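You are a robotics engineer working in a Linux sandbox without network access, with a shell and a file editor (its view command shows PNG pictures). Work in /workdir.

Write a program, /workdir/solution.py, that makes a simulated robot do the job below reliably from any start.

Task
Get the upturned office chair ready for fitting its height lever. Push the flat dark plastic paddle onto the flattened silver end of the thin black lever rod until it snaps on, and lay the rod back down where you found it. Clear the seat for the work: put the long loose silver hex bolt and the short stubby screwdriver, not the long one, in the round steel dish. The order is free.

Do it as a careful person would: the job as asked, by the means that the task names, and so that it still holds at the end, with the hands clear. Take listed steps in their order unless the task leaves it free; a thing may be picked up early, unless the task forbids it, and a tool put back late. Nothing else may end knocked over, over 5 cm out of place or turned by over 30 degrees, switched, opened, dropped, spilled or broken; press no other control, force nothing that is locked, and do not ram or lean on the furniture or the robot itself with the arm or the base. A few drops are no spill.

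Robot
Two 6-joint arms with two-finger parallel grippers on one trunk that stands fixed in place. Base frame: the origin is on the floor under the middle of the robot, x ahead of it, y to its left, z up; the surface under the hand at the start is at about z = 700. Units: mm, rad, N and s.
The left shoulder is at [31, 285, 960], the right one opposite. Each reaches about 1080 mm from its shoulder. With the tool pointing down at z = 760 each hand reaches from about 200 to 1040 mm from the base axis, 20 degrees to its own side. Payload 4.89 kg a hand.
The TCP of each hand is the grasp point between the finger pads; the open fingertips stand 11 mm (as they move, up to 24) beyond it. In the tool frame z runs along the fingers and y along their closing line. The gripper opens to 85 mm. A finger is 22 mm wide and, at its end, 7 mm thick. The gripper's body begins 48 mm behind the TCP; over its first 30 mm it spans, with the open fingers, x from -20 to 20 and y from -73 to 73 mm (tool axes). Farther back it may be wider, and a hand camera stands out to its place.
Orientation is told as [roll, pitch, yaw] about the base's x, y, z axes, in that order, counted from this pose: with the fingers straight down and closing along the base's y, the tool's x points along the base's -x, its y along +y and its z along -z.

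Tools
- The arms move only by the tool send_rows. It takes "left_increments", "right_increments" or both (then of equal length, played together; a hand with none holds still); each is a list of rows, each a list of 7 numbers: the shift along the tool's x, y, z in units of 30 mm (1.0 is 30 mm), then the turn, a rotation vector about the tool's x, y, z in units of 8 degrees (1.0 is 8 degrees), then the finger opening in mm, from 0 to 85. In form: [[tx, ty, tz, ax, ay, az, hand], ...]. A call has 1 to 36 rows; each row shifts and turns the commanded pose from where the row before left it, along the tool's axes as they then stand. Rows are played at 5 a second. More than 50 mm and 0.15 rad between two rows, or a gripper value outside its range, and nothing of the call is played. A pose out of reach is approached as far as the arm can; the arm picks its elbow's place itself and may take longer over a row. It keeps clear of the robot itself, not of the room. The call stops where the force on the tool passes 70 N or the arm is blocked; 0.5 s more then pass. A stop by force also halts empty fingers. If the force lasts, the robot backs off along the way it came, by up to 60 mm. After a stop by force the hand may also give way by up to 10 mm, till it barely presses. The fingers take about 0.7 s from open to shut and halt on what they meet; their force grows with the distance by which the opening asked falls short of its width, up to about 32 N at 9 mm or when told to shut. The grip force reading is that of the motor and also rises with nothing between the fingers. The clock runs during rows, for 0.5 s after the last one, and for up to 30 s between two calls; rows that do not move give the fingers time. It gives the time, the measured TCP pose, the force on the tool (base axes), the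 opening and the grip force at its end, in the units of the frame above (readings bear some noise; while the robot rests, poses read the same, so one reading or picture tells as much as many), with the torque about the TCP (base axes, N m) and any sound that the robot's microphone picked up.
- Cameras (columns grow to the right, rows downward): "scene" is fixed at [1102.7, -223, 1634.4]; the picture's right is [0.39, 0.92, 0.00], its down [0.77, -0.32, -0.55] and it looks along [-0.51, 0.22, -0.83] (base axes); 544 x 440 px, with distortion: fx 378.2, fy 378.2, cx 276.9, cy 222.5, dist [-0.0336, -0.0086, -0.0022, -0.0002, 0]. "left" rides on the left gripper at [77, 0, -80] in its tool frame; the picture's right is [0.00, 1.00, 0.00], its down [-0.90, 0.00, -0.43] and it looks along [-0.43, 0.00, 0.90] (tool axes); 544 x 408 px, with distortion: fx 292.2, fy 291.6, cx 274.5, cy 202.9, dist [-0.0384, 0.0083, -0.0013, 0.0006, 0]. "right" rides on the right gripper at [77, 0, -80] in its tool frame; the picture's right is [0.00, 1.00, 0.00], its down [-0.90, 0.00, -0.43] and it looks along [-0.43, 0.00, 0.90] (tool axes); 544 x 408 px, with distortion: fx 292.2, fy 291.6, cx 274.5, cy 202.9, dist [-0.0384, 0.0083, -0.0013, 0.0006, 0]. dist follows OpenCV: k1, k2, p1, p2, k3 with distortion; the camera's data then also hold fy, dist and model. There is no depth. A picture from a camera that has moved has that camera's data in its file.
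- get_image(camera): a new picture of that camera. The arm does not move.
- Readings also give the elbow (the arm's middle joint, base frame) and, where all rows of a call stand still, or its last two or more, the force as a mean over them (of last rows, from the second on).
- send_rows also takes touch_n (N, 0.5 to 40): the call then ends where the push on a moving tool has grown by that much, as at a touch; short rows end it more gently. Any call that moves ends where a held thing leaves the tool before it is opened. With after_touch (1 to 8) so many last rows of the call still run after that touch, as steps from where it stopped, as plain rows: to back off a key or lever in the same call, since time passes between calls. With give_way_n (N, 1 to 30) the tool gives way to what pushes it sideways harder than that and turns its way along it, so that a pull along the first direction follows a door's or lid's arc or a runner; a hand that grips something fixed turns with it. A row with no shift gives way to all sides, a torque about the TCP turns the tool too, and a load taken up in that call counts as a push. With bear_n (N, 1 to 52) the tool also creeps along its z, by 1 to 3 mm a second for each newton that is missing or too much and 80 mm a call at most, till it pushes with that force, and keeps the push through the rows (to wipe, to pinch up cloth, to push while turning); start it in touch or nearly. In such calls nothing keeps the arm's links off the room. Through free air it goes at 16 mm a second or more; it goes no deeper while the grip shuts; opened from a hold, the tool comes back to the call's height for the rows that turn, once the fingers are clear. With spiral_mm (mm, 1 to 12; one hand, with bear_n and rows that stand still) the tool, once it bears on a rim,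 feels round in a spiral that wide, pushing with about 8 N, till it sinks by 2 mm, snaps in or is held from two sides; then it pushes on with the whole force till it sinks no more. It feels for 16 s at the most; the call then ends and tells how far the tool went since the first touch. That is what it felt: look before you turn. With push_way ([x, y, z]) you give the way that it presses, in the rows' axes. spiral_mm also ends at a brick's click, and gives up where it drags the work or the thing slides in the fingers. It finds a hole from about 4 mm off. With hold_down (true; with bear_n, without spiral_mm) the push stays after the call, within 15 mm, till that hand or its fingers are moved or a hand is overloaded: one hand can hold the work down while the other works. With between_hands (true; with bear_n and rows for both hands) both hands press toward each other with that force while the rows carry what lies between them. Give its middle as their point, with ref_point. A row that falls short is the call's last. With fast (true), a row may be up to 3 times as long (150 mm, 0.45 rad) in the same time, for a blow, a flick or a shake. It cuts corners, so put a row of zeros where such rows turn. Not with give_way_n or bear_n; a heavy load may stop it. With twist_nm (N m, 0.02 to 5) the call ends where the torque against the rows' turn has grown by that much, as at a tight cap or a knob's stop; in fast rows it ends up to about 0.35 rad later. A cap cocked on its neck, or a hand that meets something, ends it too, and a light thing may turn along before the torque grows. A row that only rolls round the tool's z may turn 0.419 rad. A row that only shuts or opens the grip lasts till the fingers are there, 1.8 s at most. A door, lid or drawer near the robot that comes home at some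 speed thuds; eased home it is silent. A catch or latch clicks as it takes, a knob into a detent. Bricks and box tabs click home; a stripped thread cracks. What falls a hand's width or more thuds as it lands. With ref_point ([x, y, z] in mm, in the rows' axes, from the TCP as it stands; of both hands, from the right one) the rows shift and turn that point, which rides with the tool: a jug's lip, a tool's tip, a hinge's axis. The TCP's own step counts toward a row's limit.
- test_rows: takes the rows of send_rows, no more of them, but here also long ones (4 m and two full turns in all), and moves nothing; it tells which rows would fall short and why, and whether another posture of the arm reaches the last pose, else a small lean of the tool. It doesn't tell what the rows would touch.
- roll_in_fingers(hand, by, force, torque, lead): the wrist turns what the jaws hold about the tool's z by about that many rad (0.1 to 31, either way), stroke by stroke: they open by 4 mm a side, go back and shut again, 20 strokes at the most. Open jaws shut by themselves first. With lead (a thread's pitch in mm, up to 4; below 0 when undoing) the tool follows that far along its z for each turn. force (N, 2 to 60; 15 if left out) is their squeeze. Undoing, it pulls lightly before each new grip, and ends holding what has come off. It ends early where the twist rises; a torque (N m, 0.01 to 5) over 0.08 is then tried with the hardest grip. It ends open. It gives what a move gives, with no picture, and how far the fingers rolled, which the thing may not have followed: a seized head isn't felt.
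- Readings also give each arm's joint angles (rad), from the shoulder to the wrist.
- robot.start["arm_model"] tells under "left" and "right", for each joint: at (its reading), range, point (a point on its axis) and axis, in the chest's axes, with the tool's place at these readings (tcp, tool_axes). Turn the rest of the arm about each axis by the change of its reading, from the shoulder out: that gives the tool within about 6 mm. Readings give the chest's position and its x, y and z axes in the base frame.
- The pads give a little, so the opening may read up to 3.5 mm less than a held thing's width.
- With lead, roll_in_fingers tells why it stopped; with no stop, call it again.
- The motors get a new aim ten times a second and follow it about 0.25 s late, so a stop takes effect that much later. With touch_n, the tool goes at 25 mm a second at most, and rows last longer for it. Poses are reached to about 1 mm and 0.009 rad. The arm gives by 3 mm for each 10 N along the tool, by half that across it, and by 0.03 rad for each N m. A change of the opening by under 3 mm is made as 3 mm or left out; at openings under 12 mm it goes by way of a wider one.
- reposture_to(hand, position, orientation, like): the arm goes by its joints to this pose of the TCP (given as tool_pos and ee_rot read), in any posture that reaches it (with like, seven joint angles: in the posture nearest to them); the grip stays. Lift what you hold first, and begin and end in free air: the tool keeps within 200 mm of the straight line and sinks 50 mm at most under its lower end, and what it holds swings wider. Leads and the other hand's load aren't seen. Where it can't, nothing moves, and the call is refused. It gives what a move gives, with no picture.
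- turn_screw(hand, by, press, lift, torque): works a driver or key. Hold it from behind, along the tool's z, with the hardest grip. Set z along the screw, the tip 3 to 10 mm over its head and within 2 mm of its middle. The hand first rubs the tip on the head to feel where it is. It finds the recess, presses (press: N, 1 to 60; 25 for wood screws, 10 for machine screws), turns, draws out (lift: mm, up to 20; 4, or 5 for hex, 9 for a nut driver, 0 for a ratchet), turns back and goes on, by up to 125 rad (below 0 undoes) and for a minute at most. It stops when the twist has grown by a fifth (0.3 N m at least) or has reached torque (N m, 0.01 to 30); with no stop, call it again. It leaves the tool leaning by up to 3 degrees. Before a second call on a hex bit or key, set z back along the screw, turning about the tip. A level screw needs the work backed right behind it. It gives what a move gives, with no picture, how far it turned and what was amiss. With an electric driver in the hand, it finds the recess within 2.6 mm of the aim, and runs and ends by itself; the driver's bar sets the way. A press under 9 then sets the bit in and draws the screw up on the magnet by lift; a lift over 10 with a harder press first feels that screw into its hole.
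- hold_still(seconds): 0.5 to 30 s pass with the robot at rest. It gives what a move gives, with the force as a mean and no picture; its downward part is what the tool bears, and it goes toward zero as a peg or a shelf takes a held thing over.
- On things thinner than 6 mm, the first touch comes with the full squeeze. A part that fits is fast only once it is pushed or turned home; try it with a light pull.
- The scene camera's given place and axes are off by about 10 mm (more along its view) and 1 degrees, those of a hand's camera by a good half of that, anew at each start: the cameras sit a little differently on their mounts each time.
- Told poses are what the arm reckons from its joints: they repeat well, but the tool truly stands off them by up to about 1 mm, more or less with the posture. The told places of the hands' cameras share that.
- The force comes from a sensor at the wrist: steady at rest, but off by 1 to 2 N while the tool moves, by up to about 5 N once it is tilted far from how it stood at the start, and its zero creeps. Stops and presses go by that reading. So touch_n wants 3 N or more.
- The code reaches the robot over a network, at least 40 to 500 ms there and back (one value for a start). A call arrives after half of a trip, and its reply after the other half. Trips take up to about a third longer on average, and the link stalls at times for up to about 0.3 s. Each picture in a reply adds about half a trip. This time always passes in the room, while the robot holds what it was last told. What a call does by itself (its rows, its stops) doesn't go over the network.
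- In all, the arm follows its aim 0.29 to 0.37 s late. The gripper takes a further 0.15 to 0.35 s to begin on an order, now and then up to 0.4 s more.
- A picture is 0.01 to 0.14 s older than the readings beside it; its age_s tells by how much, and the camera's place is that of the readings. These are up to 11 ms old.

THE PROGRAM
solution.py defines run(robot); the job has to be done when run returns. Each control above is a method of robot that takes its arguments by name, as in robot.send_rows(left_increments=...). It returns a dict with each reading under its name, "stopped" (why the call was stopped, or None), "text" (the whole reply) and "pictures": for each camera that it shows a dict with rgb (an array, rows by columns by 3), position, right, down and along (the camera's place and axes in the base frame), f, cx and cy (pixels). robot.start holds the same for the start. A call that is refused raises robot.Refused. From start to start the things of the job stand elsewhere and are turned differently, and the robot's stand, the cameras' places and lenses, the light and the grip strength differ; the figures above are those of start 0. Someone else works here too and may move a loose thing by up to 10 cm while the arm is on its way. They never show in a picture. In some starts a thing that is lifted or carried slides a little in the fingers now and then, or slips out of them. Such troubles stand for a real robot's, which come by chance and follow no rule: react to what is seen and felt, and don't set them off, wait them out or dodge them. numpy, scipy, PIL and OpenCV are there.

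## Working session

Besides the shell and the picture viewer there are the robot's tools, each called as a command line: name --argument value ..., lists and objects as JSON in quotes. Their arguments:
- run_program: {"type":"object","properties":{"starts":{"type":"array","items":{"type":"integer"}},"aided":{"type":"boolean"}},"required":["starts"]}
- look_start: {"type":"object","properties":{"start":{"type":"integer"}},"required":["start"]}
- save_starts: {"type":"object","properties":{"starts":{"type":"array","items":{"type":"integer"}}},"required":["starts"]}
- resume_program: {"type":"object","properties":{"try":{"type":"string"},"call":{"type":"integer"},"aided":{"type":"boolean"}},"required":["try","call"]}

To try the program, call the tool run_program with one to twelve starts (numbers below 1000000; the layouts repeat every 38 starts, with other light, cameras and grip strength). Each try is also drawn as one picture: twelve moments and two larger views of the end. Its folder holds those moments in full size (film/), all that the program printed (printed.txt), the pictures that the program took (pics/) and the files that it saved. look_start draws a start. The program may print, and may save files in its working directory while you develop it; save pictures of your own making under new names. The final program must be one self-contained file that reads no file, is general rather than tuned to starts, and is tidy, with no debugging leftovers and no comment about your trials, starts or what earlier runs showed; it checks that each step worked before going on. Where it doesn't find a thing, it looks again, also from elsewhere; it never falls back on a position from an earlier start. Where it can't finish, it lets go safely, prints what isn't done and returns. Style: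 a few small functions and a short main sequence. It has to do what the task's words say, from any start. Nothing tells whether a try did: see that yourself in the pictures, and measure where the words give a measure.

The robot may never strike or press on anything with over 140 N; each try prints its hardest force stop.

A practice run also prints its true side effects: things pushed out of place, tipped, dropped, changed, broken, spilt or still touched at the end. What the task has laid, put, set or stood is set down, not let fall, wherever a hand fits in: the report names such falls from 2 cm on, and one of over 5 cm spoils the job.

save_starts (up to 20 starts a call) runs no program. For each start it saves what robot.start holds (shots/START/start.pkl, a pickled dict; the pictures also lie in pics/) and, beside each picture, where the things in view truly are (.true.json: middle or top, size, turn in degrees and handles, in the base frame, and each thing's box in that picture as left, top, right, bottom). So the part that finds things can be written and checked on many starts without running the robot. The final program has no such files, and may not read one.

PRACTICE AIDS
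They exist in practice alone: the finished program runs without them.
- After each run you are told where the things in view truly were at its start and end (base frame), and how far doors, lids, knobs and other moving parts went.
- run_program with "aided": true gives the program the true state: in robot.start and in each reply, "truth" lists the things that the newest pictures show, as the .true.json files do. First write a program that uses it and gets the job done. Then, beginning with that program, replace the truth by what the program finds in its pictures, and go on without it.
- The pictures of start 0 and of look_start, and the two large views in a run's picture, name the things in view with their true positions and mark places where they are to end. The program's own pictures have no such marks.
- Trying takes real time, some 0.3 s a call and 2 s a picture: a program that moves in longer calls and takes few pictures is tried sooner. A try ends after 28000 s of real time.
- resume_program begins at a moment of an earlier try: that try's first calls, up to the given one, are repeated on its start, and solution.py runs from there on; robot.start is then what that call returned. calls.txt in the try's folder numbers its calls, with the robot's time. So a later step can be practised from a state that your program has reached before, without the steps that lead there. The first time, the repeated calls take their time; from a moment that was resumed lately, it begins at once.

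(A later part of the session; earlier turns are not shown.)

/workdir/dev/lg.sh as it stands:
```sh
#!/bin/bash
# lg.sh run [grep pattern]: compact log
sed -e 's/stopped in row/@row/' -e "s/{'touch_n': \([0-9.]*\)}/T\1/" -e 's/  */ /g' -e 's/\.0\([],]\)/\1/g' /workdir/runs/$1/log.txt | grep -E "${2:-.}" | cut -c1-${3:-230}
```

resume_program --try "029_start140" --call 204 --aided true

```text
start 140: the program ran to its end; ended at 2659 s after 925 calls; force stops 0; side effects: none; picture: runs/030_start140/film.png
truly, at the start (base frame, mm): height lever rod middle [468.0, -8.0, 708.0], turned -135.0 degrees; hex bolt middle [1026.0, -40.0, 779.0], turned -102.0 degrees; steel parts dish middle [763.0, 322.0, 721.0], turned 42.0 degrees; stubby screwdriver middle [980.0, -403.0, 786.0], turned -33.0 degrees; worn castor middle [755.0, -293.0, 1229.0], turned -135.0 degrees; worn castor wheel middle [753.0, -296.0, 1245.0], turned to -0.0 degrees (shut 0.0, open 360.0); gas lift column middle [1042.0, -243.0, 1090.0], slid to 69.2 (shut 0.0, open 100.0); five-star base middle [1042.0, -243.0, 1168.0], turned to -0.0 degrees (shut 0.0, open 360.0); cross-head screwdriver middle [678.0, -457.0, 711.0], turned -67.0 degrees; third castor wheel middle [905.0, -4.0, 1245.0], turned to -0.0 degrees (shut 0.0, open 360.0); castor middle [907.0, -1.0, 1229.0], turned -135.0 degrees; near right plate screw middle [929.0, -288.0, 767.0], turned -120.0 degrees; castor middle [986.0, -528.0, 1229.0], turned -135.0 degrees; first castor wheel middle [983.0, -531.0, 1245.0], turned to -0.0 degrees (shut 0.0, open 360.0); gas lift socket middle [1056.0, -217.0, 849.0], turned to -0.0 degrees (shut 0.0, open 12.0); sponge middle [414.0, -357.0, 716.0]
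truly, at the end (base frame, mm): height lever rod middle [463.0, -3.0, 708.0], turned -135.0 degrees; steel parts dish middle [763.0, 322.0, 721.0], turned 42.0 degrees; stubby screwdriver middle [761.0, 320.0, 730.0], turned 65.0 degrees; spray bottle trigger middle [161.0, -608.0, 925.0], turned to -0.0 degrees (shut 0.0, open 20.0); worn castor wheel middle [753.0, -296.0, 1245.0], turned to 0.0 degrees (shut 0.0, open 360.0); worn castor middle [755.0, -293.0, 1229.0], turned -135.0 degrees
truly, parts that move: worn castor wheel turns from 0 (shut) to 360 (open) degrees: -0 at the start, -0 to -0 on the way, 0 at the end; gas lift column slides from 0 (shut) to 100 (open) mm: 69.2 at the start, 69.2 to 69.4 on the way, 69.4 at the end; five-star base turns from 0 (shut) to 360 (open) degrees: -0 at the start, -0 to -0 on the way, -0 at the end; third castor wheel turns from 0 (shut) to 360 (open) degrees: -0 at the start, -0 to -0 on the way, -0 at the end; first castor wheel turns from 0 (shut) to 360 (open) degrees: -0 at the start, -0 to -0 on the way, -0 at the end; gas lift socket turns from 0 (shut) to 12 (open) degrees: -0 at the start, -0 to -0 on the way, -0 at the end; spray bottle trigger turns from 0 (shut) to 20 (open) degrees: -0 at the start, -0 to -0 on the way, -0 at the end; tool drawer slides from 0 (shut) to 330 (open) mm: 0 at the start, 0 to 0 on the way, 0 at the end
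```

```bash
cd /workdir; dev/lg.sh 030_start140 'sight bolt r130|PRINT|PICK b|RAKE|left the tool|TOUCH|gap [0-9.]+ [0-9][0-9]' 150 | head -50
```

```text
 #61 sight bolt r130 (920.9,42.4,700 y27.1 s0.65) true [927, 47, 709] y-152.0 tilt0
 #65 sight bolt r130 (917.4,39.9,700 y28.0 s0.48) true [927, 47, 709] y-152.0 tilt0
 #71 sight bolt r130 (919.8,41.1,700 y26.1 s0.64) true [927, 47, 709] y-152.0 tilt0
 #75 sight bolt r130 (919.1,41.6,700 y28.6 s0.51) true [927, 47, 709] y-152.0 tilt0
 #109 sight bolt r130 (922.5,43.6,700 y26.9 s0.66) true [927, 47, 709] y-152.0 tilt0
 #113 sight bolt r130 (917.7,40.3,700 y29.2 s0.49) true [927, 47, 709] y-152.0 tilt0
 #120 sight bolt r130 (924.7,45.6,700 y29.0 s0.67) true [927, 47, 709] y-152.0 tilt0
 #124 sight bolt r130 (926.8,44.9,700 y22.5 s0.67) true [927, 47, 709] y-152.0 tilt0
 #128 sight bolt r130 (927.3,47.1,700 y-154.0 s0.68) true [927, 47, 709] y-152.0 tilt0
 #132 sight bolt r130 (926.6,46.3,700 y27.2 s0.67) true [927, 47, 709] y-152.0 tilt0
PRINT Trouble: the bolt is not to be seen.
 #171 sight bolt r130 (923,44,700 y25.5 s0.68) true [927, 47, 709] y-152.0 tilt0
 #175 sight bolt r130 (915.4,39,700 y27.0 s0.50) true [927, 47, 709] y-152.0 tilt0
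 #181 sight bolt r130 (919.5,41.2,700 y26.9 s0.66) true [927, 47, 709] y-152.0 tilt0
 #185 sight bolt r130 (917.5,39.2,700 y26.9 s0.51) true [927, 47, 709] y-152.0 tilt0
 #221 sight bolt r130 (927,45.9,700 y-149.1 s0.65) true [927, 47, 709] y-152.0 tilt0
 #225 sight bolt r130 (916.7,39.8,700 y31.6 s0.49) true [927, 47, 709] y-152.0 tilt0
PRINT Trouble: the bolt is not to be seen.
 #244 t1161 right 3r [ 962.2 -393.9 796.6] F [0.6 1.2 0.8] gap 31.7 28.4 
 #245 t1163 right 4r [ 962.4 -393.9 815.9] F [ 0.1 1.2 -0.5] gap 31.7 28.0 
 #246 t1171 right 36r [760. 250.3 790.7] F [-0.4 0. -1.5] gap 31.7 28.1 
 #247 t1173 right 3r [752.6 306.9 784. ] F [-0.5 -0.7 -1.3] gap 31.7 28.1 
 #250 t1175 right 6r T6.0 [752.7 306.9 756.6] F [-0.6 0.2 -0.2] gap 31.7 28.0 
 #251 t1178 right 25r T4.0 [752.8 307. 742.6] F [-0.1 0.1 0.5] gap 31.7 28.5 @row 13 (right hand): TOUCH
 #252 t1179 right 1r [752.5 307.1 743.3] F [-0.5 -0.4 -0.9] gap 31.7 28.1 
PRINT Trouble: the paddle is not to be seen.
PRINT Trouble: the paddle is not to be seen.
 #382 sight bolt r130 (925.7,44.8,700 y29.9 s0.67) true [927, 47, 709] y-152.0 tilt0
 #386 sight bolt r130 (916.5,40.2,700 y26.9 s0.46) true [927, 47, 709] y-152.0 tilt0
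 #392 sight bolt r130 (922.4,42.5,700 y28.6 s0.67) true [927, 47, 709] y-152.0 tilt0
 #396 sight bolt r130 (917.6,40.4,700 y29.7 s0.48) true [927, 47, 709] y-152.0 tilt0
 #407 sight bolt r130 (735.3,306.7,714 y54.9 s0.67) true [927, 47, 709] y-152.0 tilt0
 #411 sight bolt r130 (775.2,345.6,714 y56.6 s0.70) true [927, 47, 709] y-152.0 tilt0
 #415 sight bolt r130 (773.8,345.8,714 y52.5 s0.68) true [927, 47, 709] y-152.0 tilt0
#415 PICK bolt left tilt25 roll0 sk12 (1, 6.7, 10, 31.6, 0, 0.0) hv90 c50
 #421 t1547 left 3r [771.9 342.4 742.7] F [ 1.4 -1.7 -1.8] gap 6.1 27.2 
PRINT Trouble: the bolt does not sit between the fingers.
 #431 sight bolt r130 (762.6,289.2,714 y58.2 s0.68) true [927, 47, 709] y-152.0 tilt0
 #435 sight bolt r130 (735.4,311.9,714 y-127.9 s0.60) true [927, 47, 709] y-152.0 tilt0
 #439 sight bolt r130 (761.7,287.9,714 y58.4 s0.73) true [927, 47, 709] y-152.0 tilt0
 #443 sight bolt r130 (734.8,310.3,714 y-128.8 s0.59) true [927, 47, 709] y-152.0 tilt0
 #451 sight bolt r130 (760.5,287.8,714 y60.0 s0.68) true [927, 47, 709] y-152.0 tilt0
 #468 t1629 right 3r [450.5 10.5 726.6] F [0.6 0.5 0.2] gap 8.0 29.3 
 #469 t1630 right 4r [450.6 10.6 747.3] F [ 0.9 -0.2 -1.3] gap 8.0 28.4 
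 #470 t1633 right 10r [ 491.9 -173.8 765. ] F [ 0.2 0.8 -0.8] gap 8.0 28.4 
 #475 t1649 left 3r [438.4 -57.3 762.2] F [ 1. -0.6 -1.6] gap 46.1 28.8 
 #478 t1650 left 1r T6.0 [438.4 -57.3 762.2] F [ 0.9 -0.6 -1.7] gap 46.1 28.3 
 #479 t1652 left 6r T4.0 [439. -58.2 761.8] F [ 0.2 0. -1.7] gap 46.1 28.6 @row 3 (left hand): TOUCH
 #480 t1653 left 1r [438.5 -57.4 762. ] F [ 0.7 -3.5 -2.2] gap 46.1 28.8 
 #481 t1670 left 10r {'bear_n': 22, 'spiral_mm': 4} [438.9 -62.3 762.9] F [-1.7 7.7 -1.7] gap 46.1 29.0 the left tool went since the first touch: [-1,
```

```bash
cd /workdir; wc -l src/*.py; cat src/f_find.py
```

```text
  149 src/a_base.py
  220 src/b_view.py
  119 src/c_looks.py
  133 src/d_room.py
  213 src/e_body.py
  112 src/f_find.py
  182 src/g_grasp.py
  353 src/h_task.py
 1481 total


# ---------------------------------------------------------------- finding things

def find_chair(body):
    """Draw both hands back and look ahead for the chair, whose legs reach out over the bench."""
    views = []
    for height, yaw in ((1150, 10), (1250, -10)):
        for hand, arm in body.arms.items():
            body.go(hand, arm.postures([430, -230 * arm.side, height], tool_axes(yaw * arm.side, 35))[0])
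        views += [body.look(hand) for hand in HANDS]
        chair = locate(views, 'chair', [1000, 0, SEAT], 500)
        if chair.score > LOOKS['chair'].sure:
            body.room.chair = chair
            return
    raise Trouble('the chair is not to be seen')


def calibrate(body, hand):
    """Learn how a hand's camera sits on its mount, from views of the bench; give points on the bench."""
    chair = body.room.chair
    way = unit((body.arms[hand].base - chair.point) * [1, 1, 0])
    ahead = np.degrees(np.arctan2(-way[1], -way[0]))
    for aside in (0, -160, 160):
        spot = np.r_[chair.point[:2], BENCH] + 500 * way + aside * body.arms[hand].side * np.cross(UP, way)
        views = [view for distance, slant, yaw in ((420, 10, 0), (260, 20, -60), (260, 20, 60), (230, 40, 0))
                 if (view := body.look_at(spot, distance, [hand], slant=slant, bearing=ahead + yaw))]
        body.mount[hand], spots = fit_mount([view.picture for view in views], spot)
        if spots > 100:
            return np.concatenate([bench_points(view, spot) for view in views])
    raise Trouble(f'the {hand} camera shows too little of the bench')


def sight(room, views, name, centre, radius, laid_at=None):
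    """The likeliest place of a thing within a radius of a spot, on the surface at that spot's height.

    A thing needs less proof at the place where it was laid down.
    """
    def weight(points):
        trust = 0.12 * (np.linalg.norm(points - laid_at.point, axis=-1) < 12) if laid_at else 0
        return room.may_bear(name, points) * (1 + trust)

    return locate(views, name, centre, radius, weight)


def note(room, view, name, centre, radius):
    """Note where a wide view seems to show a thing whose place is not known."""
    if name not in room.things and (place := sight(room, [view], name, centre, radius)).score > LOOKS[name].sure:
        room.things[name] = place


def survey(body):
    """Find the chair, set up the cameras, mark out the bench and take stock of the seat."""
    find_chair(body)
    bench = np.concatenate([calibrate(body, hand) for hand in HANDS])
    body.room.mark_out(bench, [arm.base for arm in body.arms.values()])
    views = [view for spot in seat_spots(body.room.chair)[:2] if (view := body.look_at(spot, 300))]
    if views:
        body.room.chair = locate(views, 'chair', body.room.chair.point, 40)
    for view, name in itertools.product(views, FOR_THE_DISH):
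        note(body.room, view, name, body.room.chair.world([*SEAT_MIDDLE, 0]), 280)


def seat_spots(chair):
    """The seat's quarters, the nearer ones first."""
    spots = chair.world([(*(SEAT_MIDDLE + (ahead * 80, way * 120)), 0) for ahead in SIDES for way in SIDES])
    return sorted(spots, key=lambda spot: (spot - chair.point) @ unit(chair.point * [1, 1, 0]))


def search_spots(room, name):
    """Where to look for a thing, the likeliest spots first."""
    bench = [np.array([x, y, BENCH]) for x in (550, 750, 380) for y in (-130, 230, -380, 450)]
    spots = [spot for spot in bench if off_seat(room.chair, spot) > 40 and beyond(room.bench, spot) < 30]
    if name in FOR_THE_DISH:
        spots = seat_spots(room.chair) + spots
    if last := room.things.get(name):
        spots = [np.array([last.x, last.y, level]) for level in {last.z, BENCH} - {DISH_FLOOR}] + spots
    if name in FOR_THE_DISH and 'dish' in room.things:
        spots.append(np.array([*room.things['dish'][:2], DISH_FLOOR]))
    near = last or (name == 'paddle' and room.things.get('rod'))
    return sorted(spots, key=lambda spot: near.apart(spot) if near else 0)


def look_closely(body, name):
    """Look closely at a thing's noted place until two looks in a row agree on where it is; else forget the place."""
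    looks, guess = LOOKS[name], body.room.things.pop(name)
    laid_at = guess if name in body.laid and guess.z == DISH_FLOOR else None
    for more in (0, 15, 0, 15):
        views = [view for slant in looks.slants
                 if (view := body.look_at(guess.point, looks.distance, slant=slant + more))]
        place = sight(body.room, views, name, guess.point, 130, laid_at) if views else guess._replace(score=0)
        if place.score > looks.sure and place.apart(guess) < 8:
            body.room.things[name] = place
            return place
        if place.score < 0.8 * looks.sure:
            return None
        guess = place
    return None


def find(body, name):
    """Where a thing lies now. Looks where it was last seen, then everywhere, then again from other angles."""
    spots = search_spots(body.room, name)
    if name in body.room.things and (place := look_closely(body, name)):
        return place
    for slant, spot in itertools.product((15, 35), spots):
        if view := body.look_at(spot, {BENCH: 400, SEAT: 300, DISH_FLOOR: 220}[spot[2]], slant=slant):
            for wanted in dict.fromkeys(['dish', name] if spot[2] == BENCH else [name]):
                note(body.room, view, wanted, spot, 260)
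        if name in body.room.things and (place := look_closely(body, name)):
            return place
    raise Stuck(f'the {name} is not to be seen')
```

```bash
cd /workdir; cat src/h_task.py
```

```text
# ---------------------------------------------------------------- clearing the seat

OVER_DISH = 42.     # how far above the dish's floor a thing clears the rim


def berth(body, grasp):
    """The best tool pose for setting a gripped thing down in the dish, or None."""
    dish, arm = body.room.things['dish'], body.arms[grasp.hand]
    yaws, easing, along, across = grid(range(-180, 180, 15), (0, .3, .6, 1), (-10, 0, 10), (0, -16, 16, -32, 32))
    slope = np.cross(grasp.axes[:, 2], -UP)
    frames = turn('z', yaws) @ Rotation.from_rotvec(np.outer(easing, slope)).as_matrix() @ grasp.axes
    balls = carried(np.r_[grasp.load, finger_balls(grasp.hold.width)], np.zeros((len(yaws), 3)), frames)
    middle = frames @ (([0, 0, grasp.hold.up] - grasp.tcp) @ grasp.axes)
    tcps = dish.point + np.einsum('nij,nj->ni', turn('z', yaws), np.c_[along, across, 0 * yaws]) - middle
    tcps[:, 2] = DISH_FLOOR - (balls[..., 2] - balls[..., 3]).min(1)
    drop = tcps[:, 2] + middle[:, 2] - DISH_FLOOR - grasp.hold.up
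    room = np.minimum.reduce([body.clearance(grasp.hand, arm.postures(tcps + up * UP, frames), grasp.hold.width + 14,
                                             grasp.load, alone=True, give=GIVE, ignore=grasp.name)
                              for up in (0, 25, OVER_DISH)])
    empty = all(dish.apart(body.room.things.get(name, (0, 0))) > 70 for name in FOR_THE_DISH)
    costs = (tightness(room) + np.where(drop < 13, 3 * np.maximum(drop, 0), np.inf) + empty * 0.8 * (32 - np.abs(across))
             + 0.3 * effort(body.posture(grasp.hand), arm.postures(tcps, frames)))
    best = np.argmin(costs)
    return (tcps[best], frames[best]) if np.isfinite(costs[best]) else None


def find_dish(body):
    """Where the dish stands now. What lies in it moves with it."""
    things = body.room.things
    before, dish = things.get('dish'), find(body, 'dish')
    for name, place in things.items():
        if before and place.z == DISH_FLOOR:
            things[name] = place._replace(x=place.x + dish.x - before.x, y=place.y + dish.y - before.y)
    return dish


def grasp_for_dish(body, name):
    """The best grasp with which a thing can be set in the dish. A thing that no hand can take is raked nearer."""
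    for grasp in grasps(body, name, body.room.things[name])[:60]:
        if berth(body, grasp):
            return grasp
    rake_in(body, name)
    raise Trouble(f'the {name} lay where no hand could take it')


def carry_to_dish(body, grasp):
    """Take a thing to the dish and set it down there."""
    name, hand, confirmed = grasp.name, grasp.hand, False
    pick_up(body, grasp)
    for _ in range(4):
        dish, pose = body.room.things['dish'], berth(body, grasp)
        if pose is None or not body.reach_pose(hand, pose[0] + OVER_DISH * UP, pose[1]):
            raise Trouble(f'no clear way to the dish with the {name}')
        seen = sight(body.room, [body.look(hand)], 'dish', dish.point, 120)
        in_place = confirmed or (seen.score > 0.4 * LOOKS['dish'].sure and seen.apart(dish) < 10)
        if in_place and set_down(body, hand, pose[0]):
            return
        confirmed = find_dish(body).apart(dish) < 8
    raise Trouble(f'the {name} does not come to rest in the dish')


def into_dish(body, name):
    """See to it that a loose thing lies in the dish. One that has fallen into it is set down again."""
    find_dish(body)
    if find(body, name).z != DISH_FLOOR or name not in body.laid:
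        carry_to_dish(body, grasp_for_dish(body, name))
        if find(body, name).z != DISH_FLOOR:
            raise Trouble(f'the {name} is not in the dish')


# ---------------------------------------------------------------- fitting the paddle

ROD_TIP = np.array([-136., 0., 2.6])        # on the rod as it lies, sloping down to its blade
ROD_SLOPE = 2.3
MOUTH = np.array([38.5, 0., 7.])            # of the paddle's socket
SOCKET = 41.                                # how deep the blade goes in
WAITING = -25.                              # the depth at which the paddle waits before the tip
PUSHES = (22., 25., 28.)


def fitting_pose(grasp, site, depth=0.):
    """A hand's pose with the rod level and its tip at the site, or with the paddle pushed so deep onto it."""
    if grasp.name == 'rod':
        level = turn('y', ROD_SLOPE)
        tcp, axes = level @ (grasp.tcp - ROD_TIP), level @ grasp.axes
    else:
        tcp, axes = grasp.tcp - MOUTH + [depth, 0, 0], grasp.axes
    return site.world(tcp), turn('z', site.yaw) @ axes


def fitting_sites(home):
    """Places for the rod's tip above the clutter and near the rod's own place, with their costs."""
    along, across, up, swing = grid((30, 70), (-60, 0, 60), (45, 70), (0, -20, 20, -45, 45, -70, 70))
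    sites = [Place(*point, home.yaw + yaw) for point, yaw in zip(home.world(np.c_[along, across, up]), swing)]
    return sites, 0.05 * (along + across) + 0.3 * (up + np.abs(swing))


def stances(body, grasp, poses, load=NO_LOAD):
    """The balls of an arm at these tool poses, and the room that it has there with what it holds."""
    postures = body.arms[grasp.hand].postures(*map(np.array, zip(*poses)))
    links, own, _ = body.balls(grasp.hand, postures, grasp.hold.opening, load)
    room = body.clearance(grasp.hand, postures, grasp.hold.opening, grasp.load, alone=True, ignore=grasp.name)
    return np.concatenate([links, own], 1), room


def plan_fitting(body, rod, paddle):
    """A grasp for the rod, one for the paddle, and a site over the bench at which both arms have room."""
    sites, site_costs = fitting_sites(body.found.get('rod', rod))
    holders, pushers = [], []
    for grasp in grasps(body, 'rod', rod, range(-30, 31, 10), [0], [0]):
        poses = [fitting_pose(grasp, site) for site in sites]
        holders.append((grasp, *stances(body, grasp, poses), stances(body, grasp, poses, grasp.load)[0]))
    for grasp in grasps(body, 'paddle', paddle, range(-30, 31, 10), [0], [0]):
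        tcp, axes = grasp.tool(paddle)
        pushing, room = stances(body, grasp, [fitting_pose(grasp, site, SOCKET) for site in sites])
        room = np.minimum(room, stances(body, grasp, [fitting_pose(grasp, site, WAITING) for site in sites])[1])
        picking = stances(body, grasp, [(tcp - back * axes[:, 2], axes) for back in (0, grasp.hover)])[0]
        pushers.append((grasp, pushing, room, np.concatenate(picking)))
    best, plan = np.inf, None
    for (first, holding, room, loaded), (second, pushing, other_room, picking) in itertools.product(holders, pushers):
        costs = first.cost + second.cost + site_costs + tightness(np.minimum(room, other_room))
        if first.hand != second.hand and costs.min() < best:
            costs += tightness(np.minimum(between(holding, pushing), between(loaded, picking)) - 15)
            if costs.min() < best:
                best, plan = costs.min(), (first, second, sites[costs.argmin()])
    if plan is None:
        raise Trouble('there is no room to fit the paddle')
    return plan


def depth_on_blade(rod, paddle):
    """How deep the blade sits in the paddle as they lie; None if they lie apart."""
    depth, aside, _ = rod.local(paddle.world(MOUTH)) - ROD_TIP
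    return depth if 5 < depth < SOCKET + 10 and abs(aside) < 8 and abs(wrap(paddle.yaw - rod.yaw)) < 12 else None


def bring(body, grasp, site):
    """Pick up the rod or the paddle and hold it ready at the site."""
    pick_up(body, grasp)
    require(body, grasp, body.reach_pose(grasp.hand, *fitting_pose(grasp, site, WAITING)), 'cannot be brought there')


def push_home(body, grasp, site, start):
    """Feel the paddle onto the blade from a depth on, and push it home; tell whether it was heard to snap."""
    hand, way = grasp.hand, turn('z', site.yaw)[:, 0]
    mouth_on_tip = fitting_pose(grasp, site)[0]
    body.slide(hand, *fitting_pose(grasp, site, start), step=6., touch_n=TOUCH)
    body.slide(hand, mouth_on_tip + (SOCKET + 10) * way, step=1.8, touch_n=TOUCH / 1.5)
    for push in PUSHES:
        depth = (body.pose(hand)[0] - mouth_on_tip) @ way
        lost = not all(map(body.bears, HANDS))
        if 'snap' in body.now['text'] or lost or depth > SOCKET + 8 or (push > PUSHES[0] and depth < 15):
            break
        body.slide(hand, body.pose(hand)[0] - 2 * way)
        body.play(hand, *([part] * 10 for part in body.aim[hand]),
                  bear_n=push, spiral_mm=4, push_way=(way @ body.aim[hand][1]).tolist())
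        body.aim = {hand: body.pose(hand) for hand in HANDS}
    return 'snap' in body.now['text']


def holds_fast(body, hand, way):
    """Ease off the push, then try the joint with a light pull."""
    for _ in range(12):
        body.slide(hand, body.aim[hand][0] - 1.2 * way)
        pull = (np.array(body.now[hand + '_force']) - body.now[other(hand) + '_force']) @ way / 2
        if 'pop' in body.now['text']:
            return False
        if pull > 4:
            body.slide(hand, body.aim[hand][0] + 2.4 * way)
            return True
    return False


def draw_off(body, grasp, site):
    """Draw the paddle off the blade. If the rod has left its hand it may hang in the paddle, which then stays here."""
    hand, way = grasp.hand, turn('z', site.yaw)[:, 0]
    if not body.bears(other(hand)):
        body.refuge[hand] = under_load(body, hand)
    else:
        tcp = body.pose(hand)[0]
        body.slide(hand, tcp + way * dot(fitting_pose(grasp, site, WAITING)[0] - tcp, way), step=3.)


def fit_paddle(body):
    """Hold the rod in one hand and push the paddle onto it with the other; tell which hand keeps the lever."""
    rod, paddle = find(body, 'rod'), find(body, 'paddle')
    first, second, site = plan_fitting(body, rod, paddle)
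    bring(body, first, site)
    if depth := depth_on_blade(rod, paddle):
        on_rod = Place(*site.world([depth, 0, 0] - MOUTH), site.yaw)
        hover(body, second, on_rod)
        grip(body, second, on_rod)
    else:
        bring(body, second, site)
    check_hold(body, first)
    body.refuge[first.hand] = under_load(body, first.hand)
    snapped = push_home(body, second, site, depth or -8)
    if not holds_fast(body, second.hand, turn('z', site.yaw)[:, 0]):
        draw_off(body, second, site)
        raise Trouble('the paddle did not go on')
    let_go(body, second.hand)
    del body.room.things['paddle']
    body.park(second.hand)
    if not (snapped or depth):
        raise Trouble('the paddle was not heard to snap on')
    body.held[first.hand] = first._replace(name='lever')
    return first.hand


def take_home(body, lever, home):
    """Move the lever from where it lies to the rod's own place."""
    for grasp in grasps(body, 'lever', lever, rolls=[0], skews=[0]):
        there = body.arms[grasp.hand].postures(*grasp.tool(home))
        if body.clearance(grasp.hand, there, grasp.hold.opening, alone=True, give=GIVE, ignore='lever') > 0:
            pick_up(body, grasp)
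            return lay(body, grasp.hand, home)
    raise Trouble('no hand can take the lever to its place')


def lies_at(place, home):
    return place.apart(home) < 10 and abs(wrap(place.yaw - home.yaw)) < 8


def make_lever(body):
    """See to it that the paddle is on the rod, and that the rod lies where it was found."""
    if 'lever' not in body.room.things:
        lay(body, fit_paddle(body), body.found['rod'])
    if not lies_at(lever := find(body, 'lever'), home := body.found['rod']):
        take_home(body, lever, home)
        if not lies_at(find(body, 'lever'), home):
            raise Trouble('the lever does not lie where the rod was found')


# ---------------------------------------------------------------- raking a thing within reach

RAKE_EDGE = np.array([FITTED - 38.5, 0., 1.])       # the paddle's outer end, on the lever
HANDY = 1000.                                       # how near to a shoulder a thing is easy to take
RAKE_LIFT = 45.


def pulls(body, name, place):
    """The best few bearings and lengths by which to draw a thing nearer over free ground, with their costs."""
    bearings, lengths = grid(range(-180, 180, 15), (40, 70, 100, 130))
    ways = turn('z', bearings)[:, :, 0]
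    midway, there, beyond = (placed(SHAPES[name], place) + np.c_[ways * far[:, None], 0 * far][:, None]
                             for far in (lengths / 2, lengths, lengths + 35))
    free = (body.room.levels(beyond[..., :3]) == place.z).all(1)
    free &= body.room.clearance(midway, give=GIVE, ignore=name) > 3
    far = np.min([np.linalg.norm(there[..., :3].mean(1) - arm.base, axis=1) for arm in body.arms.values()], 0)
    costs = (np.maximum(far - HANDY, 0) + 0.1 * lengths + np.where(free, 0, np.inf)
             + tightness(body.room.clearance(there, give=GIVE, ignore=name) - 12))
    best = np.argsort(costs)[:12]
    return bearings[best], lengths[best], costs[best]


def plan_raking(body, name, place):
    """A grasp for the lever, the tool's pose with the paddle slanting down behind a thing, and the stroke."""
    choice, behind, dips = grid(range(12), (25, 35, 50, 65), (50, 60, 70, 80))
    bearings, lengths, pull_costs = (part[choice.astype(int)] for part in pulls(body, name, place))
    ways, slants = turn('z', bearings)[:, :, 0], turn('z', bearings) @ turn('y', -dips) @ turn('x', 180)
    edges = place.world([HOLDS[name][0].along, 0, 5]) - behind[:, None] * ways
    strokes = (lengths[:, None] + 15) * ways
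    best, plan = np.inf, None
    for grasp in grasps(body, 'lever', body.room.things['lever'], range(-60, 61, 15), [0], [0]):
        tcps, axes = edges + slants @ (grasp.tcp - RAKE_EDGE), slants @ grasp.axes
        room = np.minimum.reduce([body.clearance(grasp.hand, body.arms[grasp.hand].postures(tcps + shift, axes),
                                                 grasp.hold.width, grasp.load, alone=True, give=GIVE, ignore=ignore)
                                  for shift, ignore in ((RAKE_LIFT * UP, 'lever'), (0, 'lever'), (strokes, name))])
        costs = grasp.cost + pull_costs + tightness(room) + 0.2 * behind + 2 * (80 - dips)
        if costs[i := costs.argmin()] < best:
            best, plan = costs[i], (grasp, tcps[i], axes[i], strokes[i])
    if plan is None:
        raise Stuck(f'the {name} lies out of reach')
    return plan


def rake_in(body, name):
    """Draw a thing nearer with the finished lever, and lay the lever back."""
    make_lever(body)
    place = find(body, name)
    grasp, tcp, axes, stroke = plan_raking(body, name, place)
    hand = grasp.hand
    pick_up(body, grasp)
    require(body, grasp, body.reach_pose(hand, tcp + RAKE_LIFT * UP, axes), 'cannot be brought there')
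    body.slide(hand, tcp - 6 * UP, step=1.5, touch_n=TOUCH / 2)
    body.slide(hand, body.aim[hand][0] + 3.5 * UP)
    body.slide(hand, body.aim[hand][0] + stroke, step=4., touch_n=TOUCH)
    body.room.things[name] = Place(*place.point + stroke - 15 * unit(stroke), place.yaw)
    body.slide(hand, body.aim[hand][0] + RAKE_LIFT * UP - 10 * unit(stroke), step=8.)
    lay(body, hand, body.found['rod'])


# ---------------------------------------------------------------- the job

TRIES = 10


def empty_hand(body, hand):
    """Lay a hand's load down at its refuge, or beside that, or else on whatever is under it; open the fingers."""
    for aside in (0, -60, 60):
        if body.bears(hand):
            refuge = body.refuge[hand]
            with contextlib.suppress(Trouble):
                lay(body, hand, Place(*refuge.world([0, aside, 0]), refuge.yaw))
    if body.bears(hand):
        body.slide(hand, np.r_[body.pose(hand)[0][:2], BENCH], step=3., touch_n=TOUCH)
    if body.opening[hand] < 85:
        let_go(body, hand)


def recover(body):
    """After a mishap: let things come to rest, and empty the hands, the one that bears the rod last."""
    body.call('hold_still', seconds=1.)
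    for hand in sorted(HANDS, key=lambda hand: body.bears(hand) and 1 + (body.held[hand].name == 'rod')):
        empty_hand(body, hand)


def attempt(body, step, *arguments):
    """Try a step once; tell what went wrong, if anything."""
    try:
        step(body, *arguments)
    except Trouble as trouble:
        print(f'Trouble: {trouble}.')
        with contextlib.suppress(Trouble):
            recover(body)
        return trouble
    return None


def persist(body, step, *arguments):
    """Try a step until it works; tell whether it did."""
    dead_ends = 0
    for _ in range(TRIES):
        trouble = attempt(body, step, *arguments)
        dead_ends += isinstance(trouble, Stuck)
        if trouble is None or dead_ends > 1:
            break
    return trouble is None


def run(robot):
    body = Body(robot)
    jobs = {'the bolt in the dish': (into_dish, 'bolt'), 'the stubby screwdriver in the dish': (into_dish, 'stubby'),
            'the paddle on the rod, and the rod in its place': (make_lever,)}
    undone = list(jobs)
    if persist(body, survey):
        for _ in range(2):
            undone = [job for job in jobs if not persist(body, *jobs[job])]
    for hand in HANDS:
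        attempt(body, Body.park, hand)
    print('Not done: ' + '; '.join(undone) if undone else 'Done.')
```

```bash
cd /workdir; cat src/c_looks.py
```

```text
# ---------------------------------------------------------------- what the things look like

SEAT_MIDDLE = np.array([-30., 23.])     # from the column, in the chair's axes, like the outline of the seat's cover
COVER = np.array([(-40, -222), (20, -216), (80, -199), (128, -181), (149, -157), (161, -100), (162, -10), (161, 92),
                  (152, 188), (140, 230), (92, 259), (20, 267), (-70, 266), (-148, 248), (-220, 182), (-221, 110),
                  (-218, 20), (-215, -70), (-209, -136), (-193, -181), (-154, -209), (-100, -221)])
SIDES = (-1, 1)
FITTED = -134.                          # the paddle's middle from the rod's, once it is on


def line(a, b, up, count):
    return [(*spot, up) for spot in np.linspace(a, b, count + 1)]


def circle(radius, up, count):
    return [(radius * np.cos(angle), radius * np.sin(angle), up) for angle in np.linspace(0, 2 * np.pi, count + 1)]


def seat_outline(scale, up):
    return [(*spot, up) for spot in SEAT_MIDDLE + scale * (COVER - SEAT_MIDDLE)]


def chair_match(trial):
    """A grey cover inside a black rim, paler bench round it, and a black plate with four screws on it."""
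    cover = zip(seat_outline(0.97, 0), seat_outline(1.025, 0))
    bench = zip(seat_outline(1.2, -70), seat_outline(1.05, -35))
    plate = [((way * 70, v, 0), (way * 46, v, 0)) for way in SIDES for v in (-40, 0, 40)]
    plate += [((u, 5 + way * 122, 0), (u, 5 + way * 109, 0)) for way in SIDES for u in (-50, -20, 20, 50)]
    corners = [(ahead * 76, 5 + way * 100, way) for ahead in SIDES for way in SIDES]
    screws = [((u, v, 4), (u, v + way * 11, 4), (u * 1.12, v, 4), (u * 0.85, v, 4)) for u, v, way in corners]
    return (0.35 * trial.contrast('light', 0.4, cover) + 0.25 * trial.contrast('light', 1, bench)
            + 0.25 * trial.contrast('light', 0.4, plate) + 0.15 * trial.contrast('light', 0.8, screws))


def dish_match(trial):
    """A round rim over a round floor, less green than the bench."""
    bench = zip(circle(92, 41, 16), circle(60, 41, 16))
    return (0.65 * trial.edges(circle(74.5, 41, 40)) + 0.2 * trial.edges(circle(63.5, 12, 24))
            + 0.15 * trial.contrast('green', 0.03, bench))


def steel(trial, pairs):
    """Bare steel shows as bright, except in the steel dish, where it shows by its fine detail."""
    return trial.contrast(*(('detail', 0.5) if trial.centre[2] == DISH_FLOOR else ('light', 0.5)), pairs)


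def bolt_match(trial):
    """A steel bar of the right length, with a wider head. Among the dish's reflections its outline counts for more."""
    bar = [((u, 0, up), (u, -11, up), (u, 11, up)) for u, up in zip(range(-14, 27, 6), [8] * 3 + [5] * 4)]
    ends = [((25, 0, 5), (35, 0, 5)), ((-26, 0, 8), (-37, 0, 8))]
    head = [((-25, way * 6, 10), (25, way * 8.5, 5)) for way in SIDES]
    sides = [line((-19, way * 4.5), (28, way * 4.5), 7, 6) for way in SIDES]
    faces = [line((-29, -9), (-29, 9), 10, 3), line((29, -3), (29, 3), 5, 1)]
    faces += [line((-21.5, way * 6), (-21.5, way * 9), 10, 1) for way in SIDES]
    shine = 0.59 * steel(trial, bar) + 0.22 * steel(trial, ends) + 0.19 * steel(trial, head)
    outline = 0.63 * trial.edges(*sides) + 0.37 * trial.edges(*faces)
    return shine + (0.5 if trial.centre[2] == DISH_FLOOR else 0.32) * (outline - shine)


def stubby_match(trial):
    """A yellow collar between a fat dark handle and a short steel shaft."""
    collar = [((8, v, 14), (-10, v, 14), (24, v, 14)) for v in (-5, 0, 5)]
    shaft = [((u, 0, 14), (u, -8, 14), (u, 8, 14)) for u in (18, 23, 28, 33)]
    handle = [line((-39, way * 16), (-5, way * 15), 16, 5) for way in SIDES]
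    return 0.4 * trial.contrast('yellow', 0.4, collar) + 0.35 * steel(trial, shaft) + 0.25 * trial.edges(*handle)


def shank_match(trial):
    """A thin dark bar with a collar."""
    spots = [(u, 4 * round(2 + u / 100)) for u in range(-85, 135, 12)]
    bar = [((u, way * 9, up), (u, way * 2.5, up)) for u, up in spots for way in SIDES]
    sides = [line((u - 1, way * 4), (u + 1, way * 4), up, 1) for u, up in spots[::2] for way in SIDES]
    collar = [((52 + ahead * 9, way * 7.5, 12), (52, way * 7.5, 12)) for way in SIDES for ahead in SIDES]
    end = [((142, way * 1.5, 12), (133, way * 1.5, 12)) for way in SIDES]
    return (0.4 * trial.contrast('light', 0.4, bar) + 0.24 * trial.edges(*sides)
            + 0.24 * trial.contrast('light', 0.4, collar) + 0.12 * trial.contrast('light', 0.3, end))


def rod_match(trial):
    """The shank, sloping down to a pale blade."""
    blade = [((u, 0, 4), (u + 36, way * 3, 4)) for u in (-120, -112, -104) for way in SIDES]
    return 0.85 * shank_match(trial) + 0.15 * trial.contrast('light', 0.5, blade)


def paddle_outline(middle, up):
    lines = [line((38.5, -12), (38.5, 12), up, 3), line((-38.5, -12), (-38.5, 12), up, 3)]
    for way in SIDES:
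        lines += [line((-26, way * 23), (8, way * 23), up, 4), line((10, way * 23), (38, way * 13), up, 4),
                  line((-37, way * 16), (-31, way * 22), up, 1)]
    return [np.add(spots, (middle, 0, 0)) for spots in lines]


def paddle_match(trial):
    """An outline that tapers to the socket, a little less green than the bench, and of no strong colour."""
    rim = [((u, way * (v + 8), 14), (u, way * (v - 5), 14)) for way in SIDES
           for u, v in ((-25, 23), (-10, 23), (5, 23), (20, 19), (32, 15))]
    rim += [((way * 47, v, 14), (way * 33, v, 14)) for way in SIDES for v in (-7, 7)]
    both_ways = rim + [pair[::-1] for pair in rim]
    colour = 0.5 * trial.contrast('green', 0.6, rim) + trial.contrast('yellow', 0.5, both_ways)
    return 0.65 * trial.edges(*paddle_outline(0, 14)) + 0.35 * trial.contrast('green', 0.04, rim) - colour


def lever_match(trial):
    """The shank with the paddle over its blade."""
    return 0.5 * shank_match(trial) + 0.5 * trial.edges(*paddle_outline(FITTED, 12))


Looks = namedtuple('Looks', 'match reach step stride sure distance slants')
Looks.__doc__ = """How to find a thing: its score, how far its spots lie from its middle, the coarse search's steps
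in place and heading, the score that proves it, and the distance and slants from which it shows best."""
LOOKS = {'chair': Looks(chair_match, 380, 8., 5, 0.3, 300, [0]),
         'dish': Looks(dish_match, 95, 3., 360, 0.5, 280, [10]),
         'bolt': Looks(bolt_match, 40, 2., 9, 0.68, 190, [25, 0]),
         'stubby': Looks(stubby_match, 45, 2., 9, 0.7, 190, [0]),
         'rod': Looks(rod_match, 145, 3., 3, 0.66, 310, [0]),
         'paddle': Looks(paddle_match, 50, 2., 9, 0.58, 190, [25]),
         'lever': Looks(lever_match, 175, 3., 3, 0.64, 380, [0])}
```

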